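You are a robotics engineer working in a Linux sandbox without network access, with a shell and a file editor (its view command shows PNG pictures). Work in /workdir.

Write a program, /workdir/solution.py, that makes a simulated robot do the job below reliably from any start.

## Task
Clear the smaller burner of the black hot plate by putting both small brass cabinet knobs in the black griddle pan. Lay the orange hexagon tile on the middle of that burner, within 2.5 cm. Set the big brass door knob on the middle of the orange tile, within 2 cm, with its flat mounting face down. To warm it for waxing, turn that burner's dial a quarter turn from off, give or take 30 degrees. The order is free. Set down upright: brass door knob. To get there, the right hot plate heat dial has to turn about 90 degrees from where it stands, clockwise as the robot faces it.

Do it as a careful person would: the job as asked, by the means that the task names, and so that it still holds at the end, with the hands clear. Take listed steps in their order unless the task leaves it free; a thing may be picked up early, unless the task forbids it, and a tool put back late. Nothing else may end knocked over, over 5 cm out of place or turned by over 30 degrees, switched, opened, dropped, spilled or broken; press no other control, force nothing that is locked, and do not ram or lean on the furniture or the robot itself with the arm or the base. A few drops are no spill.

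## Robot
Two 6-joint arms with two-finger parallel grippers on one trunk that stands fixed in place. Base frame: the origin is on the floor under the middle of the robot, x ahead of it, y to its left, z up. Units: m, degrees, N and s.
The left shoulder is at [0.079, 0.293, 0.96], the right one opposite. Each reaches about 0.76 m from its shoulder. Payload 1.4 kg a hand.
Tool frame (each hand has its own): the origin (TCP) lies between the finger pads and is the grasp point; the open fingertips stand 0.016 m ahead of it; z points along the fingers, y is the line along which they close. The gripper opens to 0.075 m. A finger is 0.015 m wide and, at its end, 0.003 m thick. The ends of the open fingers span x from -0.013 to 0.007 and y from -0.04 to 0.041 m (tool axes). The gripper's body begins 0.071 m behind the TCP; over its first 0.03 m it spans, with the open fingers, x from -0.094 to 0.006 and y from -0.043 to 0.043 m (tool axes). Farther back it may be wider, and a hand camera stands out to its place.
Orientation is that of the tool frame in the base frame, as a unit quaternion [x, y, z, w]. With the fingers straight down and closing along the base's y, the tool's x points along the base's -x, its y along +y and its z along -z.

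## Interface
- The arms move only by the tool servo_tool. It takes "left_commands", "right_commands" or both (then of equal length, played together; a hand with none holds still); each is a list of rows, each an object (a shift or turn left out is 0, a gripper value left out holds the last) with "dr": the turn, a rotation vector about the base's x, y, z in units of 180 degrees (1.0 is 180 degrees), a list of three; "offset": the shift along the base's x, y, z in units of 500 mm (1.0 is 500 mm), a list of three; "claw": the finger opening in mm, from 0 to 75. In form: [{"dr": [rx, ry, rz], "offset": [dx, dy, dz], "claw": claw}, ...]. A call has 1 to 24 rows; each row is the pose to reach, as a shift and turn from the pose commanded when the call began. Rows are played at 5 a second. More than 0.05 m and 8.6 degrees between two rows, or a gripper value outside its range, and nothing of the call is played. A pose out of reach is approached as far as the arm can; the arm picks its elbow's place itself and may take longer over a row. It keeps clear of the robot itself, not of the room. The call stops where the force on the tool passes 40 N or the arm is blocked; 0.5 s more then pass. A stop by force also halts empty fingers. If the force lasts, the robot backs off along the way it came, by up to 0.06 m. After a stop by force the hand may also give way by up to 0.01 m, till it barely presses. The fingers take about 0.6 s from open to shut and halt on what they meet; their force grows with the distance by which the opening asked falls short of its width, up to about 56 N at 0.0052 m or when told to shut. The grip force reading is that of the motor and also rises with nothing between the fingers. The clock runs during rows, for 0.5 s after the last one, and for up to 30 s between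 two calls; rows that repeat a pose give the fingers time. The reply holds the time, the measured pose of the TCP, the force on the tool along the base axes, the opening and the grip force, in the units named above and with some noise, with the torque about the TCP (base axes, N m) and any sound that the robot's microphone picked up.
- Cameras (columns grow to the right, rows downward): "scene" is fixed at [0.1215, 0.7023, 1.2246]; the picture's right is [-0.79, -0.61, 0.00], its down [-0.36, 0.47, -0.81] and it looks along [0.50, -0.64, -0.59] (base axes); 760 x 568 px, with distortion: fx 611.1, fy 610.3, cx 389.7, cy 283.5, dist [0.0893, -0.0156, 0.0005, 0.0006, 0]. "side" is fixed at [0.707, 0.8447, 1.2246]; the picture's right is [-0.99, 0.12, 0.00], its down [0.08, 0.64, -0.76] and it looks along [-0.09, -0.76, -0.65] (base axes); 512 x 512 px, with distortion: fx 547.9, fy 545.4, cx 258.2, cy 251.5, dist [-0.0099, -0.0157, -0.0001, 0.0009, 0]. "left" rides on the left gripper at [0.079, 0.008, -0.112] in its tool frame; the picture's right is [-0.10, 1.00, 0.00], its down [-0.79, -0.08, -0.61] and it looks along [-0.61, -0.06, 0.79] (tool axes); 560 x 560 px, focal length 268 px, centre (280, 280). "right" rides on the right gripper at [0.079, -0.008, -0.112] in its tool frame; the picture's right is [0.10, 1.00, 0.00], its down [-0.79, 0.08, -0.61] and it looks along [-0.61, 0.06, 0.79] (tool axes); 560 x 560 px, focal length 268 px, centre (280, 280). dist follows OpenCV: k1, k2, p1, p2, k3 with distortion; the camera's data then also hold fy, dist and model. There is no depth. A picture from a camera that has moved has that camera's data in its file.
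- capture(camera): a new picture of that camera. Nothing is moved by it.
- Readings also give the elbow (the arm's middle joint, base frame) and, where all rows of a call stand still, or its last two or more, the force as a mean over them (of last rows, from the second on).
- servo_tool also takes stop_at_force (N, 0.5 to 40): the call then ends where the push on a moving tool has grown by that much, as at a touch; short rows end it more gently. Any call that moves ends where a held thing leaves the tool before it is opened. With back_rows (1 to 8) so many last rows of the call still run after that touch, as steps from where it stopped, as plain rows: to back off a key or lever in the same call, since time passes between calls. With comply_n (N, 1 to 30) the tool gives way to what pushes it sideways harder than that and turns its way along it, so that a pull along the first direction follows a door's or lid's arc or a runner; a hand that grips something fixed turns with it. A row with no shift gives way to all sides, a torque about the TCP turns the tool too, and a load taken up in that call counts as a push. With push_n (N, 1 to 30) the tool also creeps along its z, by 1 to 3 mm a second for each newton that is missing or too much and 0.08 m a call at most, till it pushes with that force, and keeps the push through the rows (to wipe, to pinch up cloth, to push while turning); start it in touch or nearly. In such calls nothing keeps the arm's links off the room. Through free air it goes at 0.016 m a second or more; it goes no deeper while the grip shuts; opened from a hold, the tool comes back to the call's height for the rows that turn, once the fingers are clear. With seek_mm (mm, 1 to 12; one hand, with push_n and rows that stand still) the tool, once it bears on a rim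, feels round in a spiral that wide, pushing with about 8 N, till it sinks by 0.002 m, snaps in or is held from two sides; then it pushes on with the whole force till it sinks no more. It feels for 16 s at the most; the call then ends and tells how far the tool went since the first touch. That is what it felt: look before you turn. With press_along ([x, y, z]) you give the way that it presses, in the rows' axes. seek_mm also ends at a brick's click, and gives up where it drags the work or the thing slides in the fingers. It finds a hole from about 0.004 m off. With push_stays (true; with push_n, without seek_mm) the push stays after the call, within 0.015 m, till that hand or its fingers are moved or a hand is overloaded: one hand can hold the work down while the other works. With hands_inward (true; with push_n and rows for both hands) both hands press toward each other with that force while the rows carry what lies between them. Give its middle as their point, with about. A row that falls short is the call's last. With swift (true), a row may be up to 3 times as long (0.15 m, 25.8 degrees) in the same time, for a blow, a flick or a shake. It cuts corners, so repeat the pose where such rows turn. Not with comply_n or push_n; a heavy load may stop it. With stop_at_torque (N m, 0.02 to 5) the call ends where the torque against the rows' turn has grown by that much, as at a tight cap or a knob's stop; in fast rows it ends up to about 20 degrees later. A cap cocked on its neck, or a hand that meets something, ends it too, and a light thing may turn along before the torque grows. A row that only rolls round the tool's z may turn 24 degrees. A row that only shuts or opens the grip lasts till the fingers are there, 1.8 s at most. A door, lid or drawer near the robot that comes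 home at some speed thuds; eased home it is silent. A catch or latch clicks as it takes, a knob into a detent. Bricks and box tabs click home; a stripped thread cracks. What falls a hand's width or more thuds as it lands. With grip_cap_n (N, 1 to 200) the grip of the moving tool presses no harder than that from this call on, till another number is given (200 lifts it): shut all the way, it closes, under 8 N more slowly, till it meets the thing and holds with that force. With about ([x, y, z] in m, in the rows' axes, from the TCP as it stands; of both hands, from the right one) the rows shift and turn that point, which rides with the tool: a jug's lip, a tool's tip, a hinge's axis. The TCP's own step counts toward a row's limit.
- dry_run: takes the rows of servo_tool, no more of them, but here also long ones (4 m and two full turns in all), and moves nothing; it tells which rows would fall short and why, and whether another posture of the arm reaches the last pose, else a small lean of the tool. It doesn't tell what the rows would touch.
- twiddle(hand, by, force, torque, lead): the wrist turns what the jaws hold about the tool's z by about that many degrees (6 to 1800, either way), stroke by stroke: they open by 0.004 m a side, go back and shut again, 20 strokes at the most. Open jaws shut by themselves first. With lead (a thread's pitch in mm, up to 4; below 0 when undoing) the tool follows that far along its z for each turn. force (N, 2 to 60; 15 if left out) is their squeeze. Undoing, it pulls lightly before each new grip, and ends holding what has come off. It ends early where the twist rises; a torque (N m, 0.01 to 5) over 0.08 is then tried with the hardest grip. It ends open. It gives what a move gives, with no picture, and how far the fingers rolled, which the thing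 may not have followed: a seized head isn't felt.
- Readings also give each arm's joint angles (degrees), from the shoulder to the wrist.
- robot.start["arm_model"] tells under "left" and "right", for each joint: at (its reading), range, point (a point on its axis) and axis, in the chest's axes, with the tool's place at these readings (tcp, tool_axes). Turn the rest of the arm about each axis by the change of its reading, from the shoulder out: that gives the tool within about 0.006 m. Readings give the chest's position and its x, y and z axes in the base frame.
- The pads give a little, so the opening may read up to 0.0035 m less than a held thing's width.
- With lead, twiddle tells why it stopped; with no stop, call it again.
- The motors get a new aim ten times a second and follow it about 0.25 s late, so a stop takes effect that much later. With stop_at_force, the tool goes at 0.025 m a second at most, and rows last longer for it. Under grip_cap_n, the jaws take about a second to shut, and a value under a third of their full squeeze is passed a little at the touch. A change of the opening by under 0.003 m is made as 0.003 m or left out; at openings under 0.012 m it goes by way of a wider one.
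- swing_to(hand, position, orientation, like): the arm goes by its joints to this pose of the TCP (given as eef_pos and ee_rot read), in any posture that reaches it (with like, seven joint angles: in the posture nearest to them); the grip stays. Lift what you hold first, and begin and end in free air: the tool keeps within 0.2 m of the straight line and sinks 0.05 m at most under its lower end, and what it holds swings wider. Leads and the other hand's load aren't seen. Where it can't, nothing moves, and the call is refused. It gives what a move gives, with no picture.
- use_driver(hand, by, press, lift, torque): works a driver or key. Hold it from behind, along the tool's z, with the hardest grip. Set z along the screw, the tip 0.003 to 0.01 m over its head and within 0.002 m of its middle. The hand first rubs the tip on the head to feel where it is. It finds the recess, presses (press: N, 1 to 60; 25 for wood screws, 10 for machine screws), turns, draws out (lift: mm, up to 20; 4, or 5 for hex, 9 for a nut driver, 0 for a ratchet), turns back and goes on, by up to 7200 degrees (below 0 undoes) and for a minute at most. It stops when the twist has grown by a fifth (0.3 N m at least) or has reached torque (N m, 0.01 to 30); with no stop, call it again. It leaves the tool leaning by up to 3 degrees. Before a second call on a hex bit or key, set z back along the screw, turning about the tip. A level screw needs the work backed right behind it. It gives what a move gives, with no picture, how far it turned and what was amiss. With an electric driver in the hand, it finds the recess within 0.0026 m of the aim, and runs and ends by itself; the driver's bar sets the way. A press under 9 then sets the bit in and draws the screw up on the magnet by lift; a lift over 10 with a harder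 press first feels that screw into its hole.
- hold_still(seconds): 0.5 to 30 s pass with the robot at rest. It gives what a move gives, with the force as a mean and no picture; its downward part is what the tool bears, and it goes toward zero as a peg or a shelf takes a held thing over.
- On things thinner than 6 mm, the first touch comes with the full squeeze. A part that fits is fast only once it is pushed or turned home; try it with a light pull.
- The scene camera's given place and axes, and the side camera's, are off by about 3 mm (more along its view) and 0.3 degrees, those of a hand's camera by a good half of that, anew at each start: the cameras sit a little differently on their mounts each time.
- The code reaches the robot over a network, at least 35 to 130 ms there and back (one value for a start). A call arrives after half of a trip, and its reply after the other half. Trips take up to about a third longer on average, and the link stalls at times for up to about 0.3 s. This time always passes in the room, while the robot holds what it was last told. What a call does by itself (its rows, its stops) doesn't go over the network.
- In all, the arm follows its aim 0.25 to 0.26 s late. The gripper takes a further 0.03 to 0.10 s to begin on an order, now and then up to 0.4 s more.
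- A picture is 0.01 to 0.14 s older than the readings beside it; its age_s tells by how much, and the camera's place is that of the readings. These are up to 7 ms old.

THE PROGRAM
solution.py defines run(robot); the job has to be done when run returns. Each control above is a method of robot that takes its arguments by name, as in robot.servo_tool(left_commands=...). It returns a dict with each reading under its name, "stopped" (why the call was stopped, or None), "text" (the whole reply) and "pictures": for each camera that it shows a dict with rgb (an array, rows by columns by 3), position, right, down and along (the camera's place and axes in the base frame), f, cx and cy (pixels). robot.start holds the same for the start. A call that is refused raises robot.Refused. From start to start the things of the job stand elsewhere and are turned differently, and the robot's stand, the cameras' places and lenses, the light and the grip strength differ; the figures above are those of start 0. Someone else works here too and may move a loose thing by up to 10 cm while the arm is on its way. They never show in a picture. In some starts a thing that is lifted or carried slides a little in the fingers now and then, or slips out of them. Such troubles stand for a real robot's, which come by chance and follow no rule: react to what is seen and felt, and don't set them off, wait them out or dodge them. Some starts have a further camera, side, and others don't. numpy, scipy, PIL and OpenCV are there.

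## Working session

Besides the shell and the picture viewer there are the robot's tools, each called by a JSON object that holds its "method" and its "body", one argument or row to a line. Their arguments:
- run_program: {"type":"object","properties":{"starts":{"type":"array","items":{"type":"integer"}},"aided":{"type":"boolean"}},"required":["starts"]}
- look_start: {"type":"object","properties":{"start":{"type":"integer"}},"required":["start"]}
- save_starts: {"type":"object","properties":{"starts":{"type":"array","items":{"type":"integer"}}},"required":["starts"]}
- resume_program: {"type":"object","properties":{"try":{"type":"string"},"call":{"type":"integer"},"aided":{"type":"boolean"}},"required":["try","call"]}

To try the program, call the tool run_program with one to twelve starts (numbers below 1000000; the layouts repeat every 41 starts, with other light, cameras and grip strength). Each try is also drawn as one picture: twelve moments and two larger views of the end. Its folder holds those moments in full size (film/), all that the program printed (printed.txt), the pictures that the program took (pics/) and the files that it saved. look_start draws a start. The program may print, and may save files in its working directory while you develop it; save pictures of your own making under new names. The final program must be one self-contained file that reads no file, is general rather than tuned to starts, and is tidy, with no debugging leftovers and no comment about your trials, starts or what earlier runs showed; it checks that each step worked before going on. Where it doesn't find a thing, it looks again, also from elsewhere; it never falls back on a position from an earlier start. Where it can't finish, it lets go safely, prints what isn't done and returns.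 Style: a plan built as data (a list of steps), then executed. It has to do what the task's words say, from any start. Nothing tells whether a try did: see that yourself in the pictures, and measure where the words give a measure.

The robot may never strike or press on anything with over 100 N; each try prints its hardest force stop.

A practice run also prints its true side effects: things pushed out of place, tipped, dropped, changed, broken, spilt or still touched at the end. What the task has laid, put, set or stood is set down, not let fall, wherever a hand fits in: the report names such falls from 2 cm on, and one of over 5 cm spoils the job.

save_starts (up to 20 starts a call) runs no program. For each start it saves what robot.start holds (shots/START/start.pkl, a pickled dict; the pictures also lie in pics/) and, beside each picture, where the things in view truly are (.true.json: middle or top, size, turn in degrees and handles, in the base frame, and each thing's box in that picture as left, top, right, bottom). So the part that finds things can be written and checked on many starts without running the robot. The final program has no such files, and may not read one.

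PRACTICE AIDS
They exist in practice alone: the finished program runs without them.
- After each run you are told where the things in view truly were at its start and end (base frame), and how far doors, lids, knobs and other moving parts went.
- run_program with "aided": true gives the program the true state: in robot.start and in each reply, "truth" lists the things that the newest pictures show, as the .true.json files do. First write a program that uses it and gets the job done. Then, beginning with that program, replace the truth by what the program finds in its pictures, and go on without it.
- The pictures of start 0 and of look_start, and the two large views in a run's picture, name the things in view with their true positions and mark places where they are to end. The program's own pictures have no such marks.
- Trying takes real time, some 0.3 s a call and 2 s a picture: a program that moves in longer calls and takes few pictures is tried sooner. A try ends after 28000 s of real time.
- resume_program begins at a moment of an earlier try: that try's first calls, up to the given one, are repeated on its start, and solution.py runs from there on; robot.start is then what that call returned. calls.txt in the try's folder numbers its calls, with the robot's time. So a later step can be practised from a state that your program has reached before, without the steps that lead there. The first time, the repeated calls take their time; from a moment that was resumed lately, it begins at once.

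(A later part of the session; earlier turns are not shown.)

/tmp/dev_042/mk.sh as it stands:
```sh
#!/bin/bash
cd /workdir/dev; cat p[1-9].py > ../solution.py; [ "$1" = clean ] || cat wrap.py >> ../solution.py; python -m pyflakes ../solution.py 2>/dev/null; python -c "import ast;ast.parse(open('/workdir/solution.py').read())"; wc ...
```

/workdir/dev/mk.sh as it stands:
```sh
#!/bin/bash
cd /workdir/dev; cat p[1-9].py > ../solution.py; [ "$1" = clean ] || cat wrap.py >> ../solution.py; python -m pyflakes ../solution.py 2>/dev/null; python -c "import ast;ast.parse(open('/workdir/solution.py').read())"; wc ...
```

```bash
cd /workdir/dev; cat p8.py; cat wrap.py
```

```text
# ---------------------------------------------------------------- keeping track and getting about

SURE = 0.5
LIGHT_SQUEEZE = 6.5
WATCHED = {"left": [-0.06, 0.08, 0.06], "right": [-0.08, -0.12, 0.04]}


class Worker:
    """The two arms and what they know: they look, keep track of the things and get from place to place."""

    def __init__(self, robot):
        self.robot = robot
        self.arms = [Arm(robot, side) for side in SIDES]
        self.site = Site(robot, {arm.side: arm for arm in self.arms})
        self.things = make_things()
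        self.tile, self.door_knob, *self.knobs = self.things
        self.box = None
        self.working = None
        self.cargo = None

    def burner(self):
        return self.site.point(BURNER_TOP * Z)

    def obstacles(self, *ignored):
        loose = [thing.solid() for thing in self.things if thing.seen() and thing not in ignored]
        return [*self.site.solids().values(), *loose, *filter(None, [self.box])]

    def supports(self, thing):
        """What a thing may rest on."""
        solids = self.site.solids()
        tile = self.tile.solid() if self.tile.seen() and thing is not self.tile else None
        return [solids[name] for name in ("counter", "plate", "ring", "burner", "pan")] + list(filter(None, [self.box, tile]))

    def look(self, arm, afresh=False):
        """A picture from a hand's camera, which also corrects that arm's joint offsets."""
        view = self.site.view(arm.side)
        self.site.update(view, afresh)
        return view

    def fixed_views(self):
        return [self.site.view(camera) for camera in self.site.fixed]

    def survey(self, aside):
        """Find the work place from where the hands are, then more exactly from a good lookout for each of them."""
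        site, fixed = self.site, self.fixed_views()
        if not site.survey(fixed, [site.view(side) for side in SIDES]):
            for arm in self.arms:
                arm.swing(PARKED + arm.offset)
            fixed = self.fixed_views()
            site.survey(fixed, [site.view(side) for side in SIDES])
        self.working, hands = self.arms[0], []
        for arm in self.arms[::-1]:
            self.go_to_lookout(arm, WATCHED[arm.side], aside)
            hands.append(site.view(arm.side))
        if not site.survey(fixed, hands):
            raise Trouble("the hot plate was not found")
        self.observe(hands + fixed)

    def go_to_lookout(self, arm, point, aside=0):
        """Bring a hand's camera over a point in the hot plate's frame, or draw the arm in where it can't get there."""
        moves = possible(plan_lookout, [(arm, self.site.point(point), self.obstacles(), aside)])
        self.travel(moves[0] if moves else self.parking(arm))

    def confirm(self, thing, views):
        """Check a thing where it was last seen and follow it if it shows close by. A hidden one is taken to be there."""
        supports = self.supports(thing)
        middle = np.r_[thing.middle[:2], support(supports, thing.middle) + thing.rise(thing.axes)]
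        for view in views:
            thing.screen(view, self.obstacles(thing))
        views = [view for view in views if thing.overlap(view, middle, thing.axes)[2] > 0.4 * thing.area(view, middle)]
        if views:
            pose, _ = thing.fit_resting(views, middle, thing.axes)
            if thing.share(views, *pose) < SURE or support(supports, pose[0]) != support(supports, middle):
                return False
            self.note(thing, pose, views)
        return True

    def note(self, thing, pose, views):
        """Take a thing's pose as seen, and with the tile's that of the box, as long as it lies on that."""
        thing.middle, thing.axes = pose
        if thing is self.tile and abs(thing.base()[2] - self.site.pose("plate")[2] - BOX_HEIGHT) < 0.004:
            self.box = find_box(thing, views, self.box)

    def observe(self, views):
        """Confirm each thing where it was, or else search the pictures for it."""
        for thing in self.things:
            if thing.seen() and self.confirm(thing, views):
                thing.erase(views)
            else:
                thing.middle = None
        for thing in self.things:
            if not thing.seen():
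                heights = [self.site.pose("plate")[2] + BOX_HEIGHT] if thing is self.tile else []
                pose, share = find(thing, views, self.supports(thing), heights)
                if share > SURE:
                    self.note(thing, pose, views)
                    thing.erase(views)

    def look_around(self, afresh):
        """Look at all things, after a mishap afresh from a good lookout. While one is missing, look from elsewhere."""
        arm = self.working
        if arm:
            if afresh:
                self.go_to_lookout(arm, WATCHED[arm.side])
            self.observe([self.look(arm, afresh)] + self.fixed_views())
        lookouts = [(arm, point, aside) for aside in (0, 45, -45) for arm in self.arms
                    for point in ([-0.05, 0.1, 0.06], [-0.05, -0.2, 0.0])]
        for arm, point, aside in lookouts:
            if all(thing.seen() for thing in self.things):
                return
            self.go_to_lookout(arm, point, aside)
            self.observe([self.look(arm)] + self.fixed_views())

    def travel(self, move):
        """Go to the first pose of a move, with the other arm out of the way."""
        arm = move.arm
        if self.working not in (None, arm):
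            self.park(self.working)
        self.working = arm
        balls = np.r_[hand_balls(arm.opening()), hand_balls(move.opening) if self.cargo is None else self.cargo]
        route = plan_route(arm, arm.solve(*move.pose(0)), balls, self.obstacles())
        arm.swing(*route, claw=move.opening if self.cargo is None else None)

    def parking(self, arm):
        watched = self.site.point(grid([-0.16, -0.08, 0.0], [-0.28, -0.2, -0.1, 0.0, 0.1, 0.24], [0.06]))
        eyes = [self.robot.start["pictures"][camera]["position"] for camera in self.site.fixed]
        return plan_park(arm, watched, eyes, self.obstacles())

    def park(self, arm):
        self.travel(self.parking(arm))
        self.working = None

    def aim(self, thing, move):
        """Check with the hand's camera that a thing is still there, and shift the move by what the hand is off."""
        view = self.look(move.arm)
        for other in self.things:
            if other.seen() and other.colour == thing.colour and other.radius > thing.radius:
                other.erase([view])
        thing.screen(view, self.obstacles(thing))
        across = square_to(thing.middle - view.eye)
        (middle, axes), _ = thing.fit([view], lambda values: (thing.middle + values @ across, thing.axes), [0.001, 0.001])
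        resting, _ = thing.fit_resting([view], thing.middle, thing.axes)
        if (thing.share([view], middle, axes) < SURE or np.linalg.norm(middle - thing.middle) > 0.01
                or flat_distance(resting[0], thing.middle) > 0.025):
            raise Trouble(f"the {thing.name} is no longer where it was")
        move.shift = middle - thing.middle

    def pinch(self, thing, grasp, move):
        """Go to a round thing and close on it lightly and by small steps, so that the fingers don't knock it away."""
        arm = move.arm
        self.travel(move)
        self.aim(thing, move)
        arm.glide(*move.pose(1))
        self.aim(thing, move)
        arm.glide(*move.pose(2), step=0.005)
        for opening in np.arange(2 * thing.radius + 0.006, grasp.width[0] - 0.005, -0.004):
            if opening > 2 * thing.radius:
                arm.settle(*move.pose(2))
            arm.grip(opening, LIGHT_SQUEEZE)
            if arm.opening() > opening + 0.003:
                return
        raise Trouble(f"the fingers did not meet the {thing.name}")

    def drag(self, arm, thing, grasp):
        """Draw a thing that the fingertips barely reach a little nearer, and let go of it."""
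        move = plan_drag(arm, thing, grasp.opening, self.obstacles(thing))
        arm.glide(*move.pose(0), step=0.002, load=grasp.weight)
        arm.glide(*move.pose(1), step=0.002, load=0, learn=False)
        thing.middle = thing.middle + move.slide
        arm.grip(grasp.opening)
        arm.glide(*move.pose(2))
        arm.glide(*move.pose(3))

    def take(self, arm, thing, grasp, middle, axes):
        """Shut the fingers on a thing that is in this pose and lift it. Returns its pose in the tool's axes."""
        arm.grip(0, grasp.squeeze)
        if not grasp.width[0] < arm.opening() < grasp.width[1]:
            raise Trouble(f"the fingers did not get hold of the {thing.name}")
        tcp, tool = arm.pose()
        held = (middle - tcp) @ tool * [1, 0, 1], tool.T @ axes
        corners = held[0] + thing.pieces.reshape(-1, 3) @ held[1].T
        self.cargo, thing.middle = np.c_[corners, np.full(len(corners), 0.003)], None
        arm.glide(arm.goal()[0] + 0.025 * Z, step=0.004, load=grasp.weight)
        return held

    def check_hold(self, arm, thing, held, views):
        """Make sure that a thing is still held, and see how it now sits in the fingers."""
        if arm.opening() < 0.003:
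            raise Trouble(f"the {thing.name} has slipped out of the fingers")
        tcp, tool = arm.pose()

        def pose_of(values):
            swung = tool @ turn(1, values[2])
            return tcp + tool @ [values[0], 0, values[1]] + swung @ held[0], swung @ held[1]

        (middle, axes), _ = thing.fit(views, pose_of, [0.001, 0.001, 2.0])
        if thing.share(views, middle, axes) < SURE:
            return held
        return (middle - tcp) @ tool, tool.T @ axes

    def let_go(self):
        """Set down whatever the working hand holds, open it and draw it back."""
        arm, cargo, self.cargo = self.working, self.cargo, None
        if arm is None:
            return
        tcp, axes = arm.pose()
        if arm.opening() > 0.003:
            if cargo is not None:
                points = tcp + cargo[:, :3] @ axes.T
                gap = (points[:, 2] - support(self.obstacles(), points)).min()
                arm.glide(tcp - np.clip(gap, 0, 0.2) * Z, step=0.004, load=0, learn=False)
            arm.grip(min(arm.opening() + 0.02, 0.075))
        arm.load = 0
        tcp, axes = arm.goal()
        if cargo is not None or clearance(arm.base, arm.joints(), hand_balls(arm.opening()), self.obstacles()) < 0.03:
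            arm.glide(tcp - 0.04 * axes[:, 2] + 0.005 * Z, learn=False)
            arm.glide(arm.goal()[0] + 0.06 * Z)


# ---- dev logging
import time as _time
np.set_printoptions(precision=1, suppress=True, linewidth=220)
_T = {}
_NAMES = {"tile": "hexagon floor tile", "door knob": "brass door knob", "first cabinet knob": "cabinet knob", "second cabinet knob": "cabinet knob"}
class _Proxy:
    def __init__(s, r): s._r = r; s.start = r.start; s.Refused = r.Refused; s.n = 0; s.eat(r.start)
    def eat(s, reply):
        seen = {}
        for t in reply.get('truth') or []: seen.setdefault(t['name'], []).append(t)
        for k, v in seen.items():
            if k in ('hexagon floor tile', 'brass door knob', 'cabinet knob', 'finish nail box', 'griddle pan', 'hot plate'):
                for t in v:
                    if not any(np.linalg.norm(np.subtract(t['centre'], o['centre'])) < .0025 for o in _T.get(k, [])):
                        print('      [%d] TRUE' % s.n, k, t['centre'], t.get('yaw'), t.get('tilt'))
            _T[k] = v if len(v) >= len(_T.get(k, [])) else v + [max(_T[k], key=lambda o: np.linalg.norm(np.subtract(o['centre'], v[0]['centre'])))]
    def capture(s, **k): r = s._r.capture(**k); s.n += 1; s.eat(r); return r
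    def servo_tool(s, **k):
        r = s._r.servo_tool(**k); s.n += 1
        odd = [l for l in r['text'].splitlines() if not l.startswith(('clock', 'left_', 'right_', 'chest', 'left joints allow', 'right joints allow', 'stops so far'))]
        if odd:
            side = 'left' if 'left_commands' in k else 'right'
            print('      [%d] TEXT' % s.n, ' | '.join(odd)[:400], r[side + '_joint angles'], r[side + '_eef_pos'])
        return r
    def __getattr__(s, name):
        f = getattr(s._r, name)
        def g(**k):
            r = f(**k); s.n += 1; print('      [%d] %s' % (s.n, name), ' | '.join(l for l in r['text'].splitlines() if not l.startswith(('clock', 'left_', 'right_', 'chest')))[:400]); return r
        return g
def _err(job, thing, middle=None):
    middle = thing.middle if middle is None else middle
    if middle is None: return 'LOST'
    if _NAMES[thing.name] not in _T: return str(job.site.local(middle) * 1e3)
    c = _T['right plate'][0]; R = turn(2, c['yaw'] + 90); loc = [(np.array(t['centre']) - [*c['top'][:2], .44]) @ R for t in _T[_NAMES[thing.name]]]
    e = job.site.local(middle) - loc
    return 'e' + str(e[np.linalg.norm(e, axis=1).argmin()] * 1e3)
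def _hook(cls, name, after):
    f = getattr(cls, name)
    def g(*a, **k):
        r = f(*a, **k); after(r, *a, **k); return r
    setattr(cls, name, g)
def _p(*a): print('   [%d]' % _P.n, *a)
def _desc(m):
    R = m.axes[-1]; return '%s c%.1f h%d p%d i%d' % (m.arm.side, m.cost, round(heading_of(R[:, 2])), round(-np.degrees(np.arcsin(R[2, 2]))), m.index)
def _box(j):
    if not j.box or 'finish nail box' not in _T: return ''
    c = _T['right plate'][0]; b = _T['finish nail box'][0]; e = j.site.local(j.box.centre) - (np.array(b['centre']) - c['top']) @ turn(2, c['yaw'] + 90)
    return 'box %s %d' % (e[:2] * 1e3, (j.box.heading - b['yaw'] + 90) % 180 - 90)
_hook(Worker, 'observe', lambda r, j, v: _p('observe', ' '.join(x.camera[:2] for x in v), ' '.join(t.name[:4] + ' ' + _err(j, t) for t in j.things), _box(j)))
_hook(Worker, 'aim', lambda r, j, t, m: _p('aim', t.name, _err(j, t), 'shift', m.shift * 1e3, 'off', m.arm.offset))
_hook(Worker, 'travel', lambda r, j, m: _p('travel', _desc(m), 'err', (m.arm.pose()[0] - m.tcps[0]) * 1e3))
_hook(Worker, 'take', lambda r, j, a, t, *x: _p('took', t.name, r[0] * 1e3, 'w', a.opening(), 'err', (a.pose()[0] - a.goal()[0]) * 1e3))
def _held(r, j, a, t, h, v):
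    tcp, tool = a.pose(); _p('held', h[0] * 1e3, '->', r[0] * 1e3, 'turn', spin_between(h[1], r[1]), 'before', _err(j, t, tcp + tool @ h[0]), 'after', _err(j, t, tcp + tool @ r[0]), 'w', a.opening())
_hook(Worker, 'check_hold', _held)
_hook(Worker, 'drag', lambda r, j, a, t, g: _p('dragged', t.name, _err(j, t)))
_hook(Arm, 'settle', lambda r, a, *x, **k: _p('settle', r * 1e3, 'sag', a.sag))
_hook(Arm, 'grip', lambda r, a, *x, **k: _p('grip', np.array(x) * [1e3, 1][:len(x)], a.opening(), 'err', (a.pose()[0] - a.goal()[0]) * 1e3, 'F', a.reading('contact_force')))
_hook(Site, 'survey', lambda r, s, *x: _p('survey', r, s.values[[0, 1, 2]] * 1e3, s.values[3].round(1), 'pan', s.local(s.pose('pan')[:3])[:2] * 1e3, 'corner', s.local(s.pose('counter')[:3])[:2] * 1e3, s.values[21:27], s.values[27:33]))
import pickle as _pk
_U = []
def _upd(r, s, v, afresh=False):
    if r < .3 or afresh: _p('update %.2f' % r, afresh, s.arms[v.camera].offset)
    a = s.arms[v.camera]; k = SLOTS[v.camera]
    _U.append(dict(n=_P.n, side=v.camera, r=r, q=v.joints, off=a.offset.copy(), cov=s.spread[np.ix_(k, k)], sense=a.sense.copy(), load=a.load, values=s.values.copy(), replies={x: {k: w for k, w in b.reply.items() if k not in ('pictures', 'truth', 'arm_model')} for x, b in s.arms.items()})); _pk.dump(_U, open('upd.pkl', 'wb'))
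    im = cv2.resize((255 * (v.rgb / 255.) ** .6 * (.6 + .4 * v.free[..., None])).astype(np.uint8), None, fx=1.5, fy=1.5, interpolation=cv2.INTER_CUBIC)
    P = s.tracer([v])(v, s.values[None])[0, :, :2]
    for u in P[v.sample(v.free, P) > 0]: cv2.circle(im, tuple(((u + .5) * 1.5).astype(int)), 1, (0, 255, 0), -1)
    cv2.imwrite('v%03d.jpg' % _P.n, im[::-1, ::-1, ::-1])
_hook(Site, 'update', _upd)
_rd = read_dial
def read_dial(*a):
    r = _rd(*a); t = _T.get('right hot plate heat dial'); _p('dial', np.array(r) * [1, 100], t and round(210 - t[0]['now'], 1)); return r
_run = run
def run(robot):
    global _P
    _P = _Proxy(robot); t0 = _time.process_time(); _run(_P); print('cpu', round(_time.process_time() - t0))
_run1 = run
def run(robot):
    _run1(robot); print(' ' * 2500)
```

```bash
cd /workdir/dev; cat p9.py; cat sm.sh lg.sh ed.py
```

```text
# ---------------------------------------------------------------- the job

OVERHANG_SHARE = 0.68
PUSH_SINKS = (0.001, 0.004, -0.0015, 0.007)
QUARTER_TURN = 90


class Job(Worker):
    """The steps of the job, and the checks that tell whether they are done."""

    def __init__(self, robot):
        super().__init__(robot)
        self.nudges = 0
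        self.vain_pushes = 0
        self.pushed_from = np.zeros(3)
        self.dial = 0.0

    def in_pan(self, knob):
        return knob.seen() and flat_distance(knob.middle, self.site.pose("pan")[:3]) < PAN_FLOOR_RADIUS

    def knobs_in_pan(self):
        return sum(map(self.in_pan, self.knobs))

    def tile_on_burner(self):
        return self.tile.seen() and flat_distance(self.tile.middle, self.burner()) < BURNER_RADIUS

    def tile_overhangs(self):
        return self.tile_on_burner() or self.tile.seen() and bool(self.scoops())

    def tile_centred(self):
        """The leeway grows toward the job's own when nudging does not help, or once the door knob stands on the tile."""
        leeway = np.interp(self.nudges + 5 * self.door_knob_on_tile(), [2, 6], [0.012, 0.025])
        return self.tile.seen() and flat_distance(self.tile.middle, self.burner()) < leeway

    def door_knob_on_tile(self, leeway=TILE_CORNER):
        knob = self.door_knob
        return knob.seen() and self.tile.seen() and knob.axes[2, 2] > 0.9 and flat_distance(knob.middle, self.tile.middle) < leeway

    def dial_turned(self):
        return abs(self.dial - QUARTER_TURN) < 15

    def ledges(self):
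        """For each edge of what the tile lies on: the way inward, how far the tile stands out and how far it may."""
        solids = [solid for solid in self.supports(self.tile) if len(solid.half) == 2]
        solid = min(solids, key=lambda solid: abs(solid.top - self.tile.base()[2]))
        for inward, half in zip(level(solid.heading + 90 * np.arange(4)), 2 * solid.half):
            extent = -(tile_corners(self.tile.axes) @ inward).min()
            yield inward, extent - half - (self.tile.middle - solid.centre) @ inward, OVERHANG_SHARE * extent

    def scoops(self):
        """The moves that could take the tile where it lies."""
        return possible(plan_scoop, [(arm, self.tile, inward, overhang, self.burner(), self.obstacles(self.tile))
                                     for inward, overhang, most in self.ledges() if overhang > most - 0.008 for arm in self.arms])

    def free_spots(self, thing):
        """Places for a thing's middle where it could stand for a while."""
        solids, obstacles = self.site.solids(), self.obstacles(thing)
        spots = self.site.point(grid(np.arange(-0.225, 0.06, 0.02), np.arange(-0.165, 0.14, 0.02), [0]))
        spots[:, 2] = support(obstacles, spots)
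        spots = spots[np.isin(spots[:, 2], [solids[name].top for name in ("counter", "plate", "burner")])]
        spots = spots[even(obstacles, spots, thing.radius + 0.003)]
        return spots[::len(spots) // 20 + 1] + thing.height / 2 * Z

    def carry(self, thing, grasp, goals):
        """Set a round thing down at one of the goals or where the other arm can take it on; if far off, just nearer."""
        take, put, place = plan_carry(self.arms, grasp, thing.middle, goals, self.free_spots(thing), self.obstacles(thing))
        arm = take.arm
        self.pinch(thing, grasp, take)
        by_its_edge = arm.opening() < 0.88 * 2 * thing.radius
        if take.cost > (0.5 if by_its_edge else 4):
            return self.drag(arm, thing, grasp)
        held = self.take(arm, thing, grasp, thing.middle + take.shift, thing.axes)
        tool = put.axes[2]
        self.travel(Move(arm, [place + 0.025 * Z - tool @ held[0]], [tool], grasp.opening))
        held = self.check_hold(arm, thing, held, [self.look(arm)])
        lowest = (thing.pieces @ (tool @ held[1]).T)[..., 2].min()
        down = place - (thing.height / 2 + lowest) * Z - tool @ held[0]
        arm.glide(down + 0.005 * Z, tool, step=0.005)
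        arm.settle(down + 0.005 * Z, tool)
        arm.glide(down - 0.002 * Z, step=0.0015, load=0, learn=False)
        arm.grip(grasp.opening)
        self.cargo, thing.middle, thing.axes = None, place, np.eye(3)
        arm.glide(put.tcps[1] + down - put.tcps[2])
        arm.glide(put.tcps[0])

    def move_knob(self):
        waiting = [knob for knob in self.knobs if not self.in_pan(knob)]
        knob = min(needed(*waiting), key=lambda knob: self.site.local(knob.middle)[0])
        pan = self.site.pose("pan")[:3] + (PAN_FLOOR + knob.height / 2) * Z
        goals = [goal for goal in pan + np.r_[circle(0.035, count=8), circle(0.065, count=12)]
                 if all(flat_distance(goal, other.middle) > 0.05 for other in self.knobs if other.seen())]
        goals.sort(key=lambda goal: flat_distance(goal, knob.middle) + 2 * flat_distance(goal, pan))
        self.carry(knob, KNOB_GRASP, goals)

    def push(self, move):
        """Slide the tile with a planned push; if the last one did not move it, at another height.

        If a finger lands on something on its way down, the push goes just over that.
        """
        self.vain_pushes += flat_distance(self.tile.middle, self.pushed_from) < 0.006
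        move.tcps[1:4, 2] -= PUSH_SINKS[self.vain_pushes % len(PUSH_SINKS)]
        arm = move.arm
        self.travel(move)
        self.aim(self.tile, move)
        arm.glide(*move.pose(1))
        arm.settle(*move.pose(1))
        with suppress(Trouble):
            arm.glide(*move.pose(2), step=0.004, learn=False, stop_at_force=25)
        too_high = arm.pose()[0][2] - move.pose(2)[0][2]; print('too high', round(too_high * 1e3, 1))
        if too_high > 0.005:
            move.tcps[2:5, 2] += too_high + 0.001
            arm.glide(*move.pose(2), learn=False)
        self.pushed_from = self.tile.middle
        arm.glide(*move.pose(3), step=0.003, learn=False)
        self.tile.middle = self.tile.middle + move.slide
        arm.glide(*move.pose(4), step=0.005, learn=False)
        arm.glide(*move.pose(5))

    def draw_tile(self):
        """The tile is too wide for the fingers, so slide it out over the handiest edge of what it lies on."""
        tile, = needed(self.tile)
        ledges = [(self.arms, tile, inward, most - overhang, most, self.burner(), self.obstacles(tile))
                  for inward, overhang, most in self.ledges() if 0.004 < most - overhang < 0.5]
        self.push(cheapest(possible(plan_draw, ledges), "slide the tile over an edge"))

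    def lay_tile(self):
        """Pinch the tile by its faces where it overhangs, and lay it on the burner."""
        tile, = needed(self.tile)
        scoop = cheapest(self.scoops(), "get under the tile")
        arm = scoop.arm
        self.travel(scoop)
        self.aim(tile, scoop)
        arm.glide(*scoop.pose(1))
        arm.settle(*scoop.pose(1))
        arm.glide(*scoop.pose(2), step=0.004)
        arm.settle(*scoop.pose(2), limit=0.01, tries=2)
        arm.glide(*scoop.pose(3), step=0.002, learn=False)
        middle, axes = tilted(tile, scoop.axes[3])
        held = self.take(arm, tile, TILE_GRASP, middle + scoop.shift, axes)
        self.travel(plan_lay(arm, scoop.axes[3], *held, self.burner(), self.obstacles()))
        held = self.check_hold(arm, tile, held, [self.look(arm)] + self.fixed_views())
        lay = plan_lay(arm, scoop.axes[3], *held, self.burner(), self.obstacles())
        self.travel(lay)
        arm.settle(*lay.pose(0))
        arm.glide(*lay.pose(1), step=0.004, learn=False)
        arm.glide(*lay.pose(2), step=0.004, claw=lay.opening, load=0, learn=False)
        self.cargo = None
        arm.glide(*lay.pose(3), step=0.004, learn=False)
        arm.glide(*lay.pose(4))

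    def centre_tile(self):
        """Nudge the tile toward the burner's middle with the shut fingers."""
        tile, = needed(self.tile)
        if self.door_knob_on_tile():
            return self.carry(self.door_knob, DOOR_KNOB_GRASP, self.free_spots(self.door_knob))
        self.nudges += 1
        miss = flat_distance(self.burner(), tile.middle)
        way, distance = level(heading_of(self.burner() - tile.middle)), min(miss - 0.003, 0.035)
        self.push(plan_nudge(self.arms, tile, way, distance, self.obstacles(tile)))

    def stand_door_knob(self):
        knob, tile = needed(self.door_knob, self.tile)
        self.carry(knob, DOOR_KNOB_GRASP, [tile.middle + (tile.height + knob.height) / 2 * Z])

    def dial_pose(self):
        return self.site.point(DIAL_FOOT), self.site.pose("plate")[3]

    def look_at_dial(self, arm):
        """Read the dial's angle with a hand's camera; an unclear picture leaves the reckoned angle."""
        view = self.look(arm)
        angle, clearness = read_dial(view, *self.dial_pose())
        if clearness > 0.45:
            self.dial += (angle - self.dial + 110) % 180 - 110

    def turn_dial(self):
        """Turn the dial by what it lacks, or by half of that where the wrist can't do more."""
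        (foot, heading), reckoned = self.dial_pose(), self.dial
        move, stroke = plan_turn(self.arms, foot, heading, QUARTER_TURN - self.dial, self.obstacles())
        arm = move.arm
        self.travel(move)
        self.look(arm)
        arm.glide(*move.pose(1))
        self.look_at_dial(arm)
        if abs(self.dial - reckoned) > 12:
            raise Trouble("the dial does not stand as reckoned")
        move.shift = self.dial_pose()[0] - foot
        arm.settle(*move.pose(1))
        arm.glide(*move.pose(2), step=0.004, learn=False)
        arm.grip(0, force=30)
        if not 0.004 < arm.opening() < DIAL_WIDTH + 0.006:
            raise Trouble("the fingers did not get hold of the dial")
        arm.follow(arm.solve(*move.pose(np.s_[3:-1])), learn=False)
        self.dial += stroke
        arm.grip(move.opening)
        arm.glide(*move.pose(-1), step=0.005, learn=False)
        self.look_at_dial(arm)
        arm.glide(arm.goal()[0] + 0.04 * Z)


def needed(*things):
    """Those of the things whose place is known; a step can't go on without them."""
    for thing in things:
        if not thing.seen():
            raise Trouble(f"the {thing.name} is nowhere to be seen")
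    return things


@dataclass(frozen=True)
class Step:
    aim: str
    done: callable
    action: callable
    tries: int


PLAN = [
    Step("one cabinet knob in the pan", lambda job: job.knobs_in_pan() > 0, Job.move_knob, 8),
    Step("both cabinet knobs in the pan", lambda job: job.knobs_in_pan() > 1, Job.move_knob, 8),
    Step("the tile drawn over an edge", Job.tile_overhangs, Job.draw_tile, 8),
    Step("the tile on the burner", Job.tile_on_burner, Job.lay_tile, 5),
    Step("the tile on the burner's middle", Job.tile_centred, Job.centre_tile, 7),
    Step("the door knob upright on the tile's middle", lambda job: job.door_knob_on_tile(0.013), Job.stand_door_knob, 10),
    Step("the dial a quarter turn from off", Job.dial_turned, Job.turn_dial, 6),
]


def attempt(action, job, *details):
    """Run an action; if it goes wrong, say so and leave the hand empty and clear."""
    try:
        action(job, *details)
        return True
    except Trouble as trouble:
        print(f"Trouble: {trouble}")
    try:
        job.let_go()
    except Trouble as trouble:
        print(f"Trouble while letting go: {trouble}")
    return False


def finish(job):
    if job.working:
        job.park(job.working)
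    job.observe(job.fixed_views())


def run(robot):
    """Work on the first step of the plan that is not done, look at the result, and so on till all are done."""
    job = Job(robot)
    tries_left = {step: step.tries for step in PLAN}
    if any(attempt(Job.survey, job, aside) for aside in (0, 30, -30)):
        went_well = True
        while True:
            attempt(Job.look_around, job, not went_well)
            if all(step.done(job) for step in PLAN):
                attempt(finish, job)
            step = next((step for step in PLAN if not step.done(job)), None)
            if step is None or not tries_left[step]:
                break
            tries_left[step] -= 1
            print(f"Next: {step.aim}")
            went_well = attempt(step.action, job)
    if job.working:
        attempt(finish, job)
    undone = [step.aim for step in PLAN if not step.done(job)]
    print("Not done: " + "; ".join(undone) if undone else "The job is done.")
#!/bin/bash
# sm.sh run-prefix : one line of steps for each start
for d in /workdir/runs/$1_*; do echo "$(basename $d): $(grep -E '^(Next|Trouble|Not done|The job|Traceback|[A-Za-z]*Error)|dragged' $d/printed.txt | sed -E 's/Next: one.*/K1/; s/Next: both.*/K2/; s/Next: the tile drawn.*/draw/; s/Next: the tile on the burner$/lay/; s/Next: the tile on the burner.s.*/nudge/; s/Next: the door.*/door/; s/Next: the dial.*/dial/; s/.*dragged.*/(drag)/; s/Trouble: (.{0,70}).*/{\1}/; s/The job is done./DONE/' | tr '\n' ' ' | cut -c1-700)"; done
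#!/bin/bash
# lg.sh run [from-regex] [to-regex]
grep -vE '^\s*$|TEXT stops so far: [0-9]+, the hardest at [0-9]+ N \[' /workdir/runs/$1/printed.txt | cut -c1-190 | sed -n "/${2:-.}/,/${3:-^cpu}/p"
def ed(f, *pairs):
    s = open('/workdir/dev/' + f).read()
    for a, b in zip(pairs[::2], pairs[1::2]):
        assert s.count(a) == 1, (f, s.count(a), a)
        s = s.replace(a, b)
    open('/workdir/dev/' + f, 'w').write(s)
```

```bash
cd /workdir/dev; ./mk.sh; cat t61.py; ls /workdir/shots | tr '\n' ' '; (OMP_NUM_THREADS=1 timeout 560 python t61.py "range(0,20)" > /tmp/a.txt 2>&1 & OMP_NUM_THREADS=1 timeout 560 python t61.py "range(20,41)" > /tmp/b.txt 2>&1; wait); cut -c1-200 /tmp/a.txt /tmp/b.txt
```

```text
1903 ../solution.py
from ld import *
for n in eval(sys.argv[1]):
    r=Fake(n,side=n%2==0); j=Job(r); S=j.site; fixed=j.fixed_views(); hands=[S.view(s) for s in SIDES]
    ok=S.survey(fixed,hands); j.observe(hands+fixed); c,R=frame(n); h=heading_of(R[:,0])
    if j.box is None: print(n,ok,'no box'); continue
    e=(j.box.centre-j.tile.middle)@R; print(n,ok,len(fixed),e[:2]*1e3,round((j.box.heading-h+180)%360-180),flush=True)
0 1 10 11 12 13 14 15 16 17 18 19 2 20 21 22 23 24 25 26 27 28 29 3 30 31 32 33 34 35 36 37 38 39 4 40 41 42 43 44 45 46 47 48 49 5 50 51 52 53 54 55 56 57 58 59 6 7 8 9 0 True 2 [ 0. -1.] 2
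1 True 1 [-0.7  0.7] 1
2 True 2 [1. 0.] 2
3 True 1 [ 0. -1.] 0
4 True 2 [ 0. -1.] 0
5 True 1 [ 0. -2.] 0
6 True 2 [1. 0.] 2
7 True 1 [ 0. -1.] 0
8 True 2 [ 1. -1.] 3
9 True 1 [ 0. -1.] 2
10 True 2 [ 1. -1.] 0
11 True 1 [ 0. -1.] 2
12 True 2 [ 1. -1.] 2
13 True 1 [ 0. -1.] 0
14 True 2 [ 0. -1.] 2
15 True 1 [ 1. -2.] 3
16 True 2 [ 1. -1.] 2
17 True 1 [0. 0.] 0
18 True 2 [ 0. -1.] 2
19 True 1 [1. 0.] 2
20 True 2 [ 1. -1.] 2
21 True 1 [ 0. -2.] 0
22 True 2 [ 1. -1.] 2
23 True 1 [ 0. -2.] 2
24 True 2 [1. 0.] 2
25 True 1 [-1. -1.] 2
26 True 2 [0. 0.] 2
27 True 1 [ 0. -1.] 0
28 True 2 [ 1.4 -1.4] 2
29 True 1 [ 1. -1.] 2
30 True 2 [ 0. -2.] 0
31 True 1 [ 0. -1.] 2
32 True 2 [ 1. -1.] 3
33 True 1 [ 0. -1.] 2
34 True 2 [ 1. -1.] 3
35 True 1 [ 0. -1.] 2
36 True 2 [ 0.7 -2.1] 2
37 True 1 [ 1. -1.] 2
38 True 2 [ 1. -2.] 2
39 True 1 [ 0. -2.] 2
40 True 2 [0. 0.] 2
```

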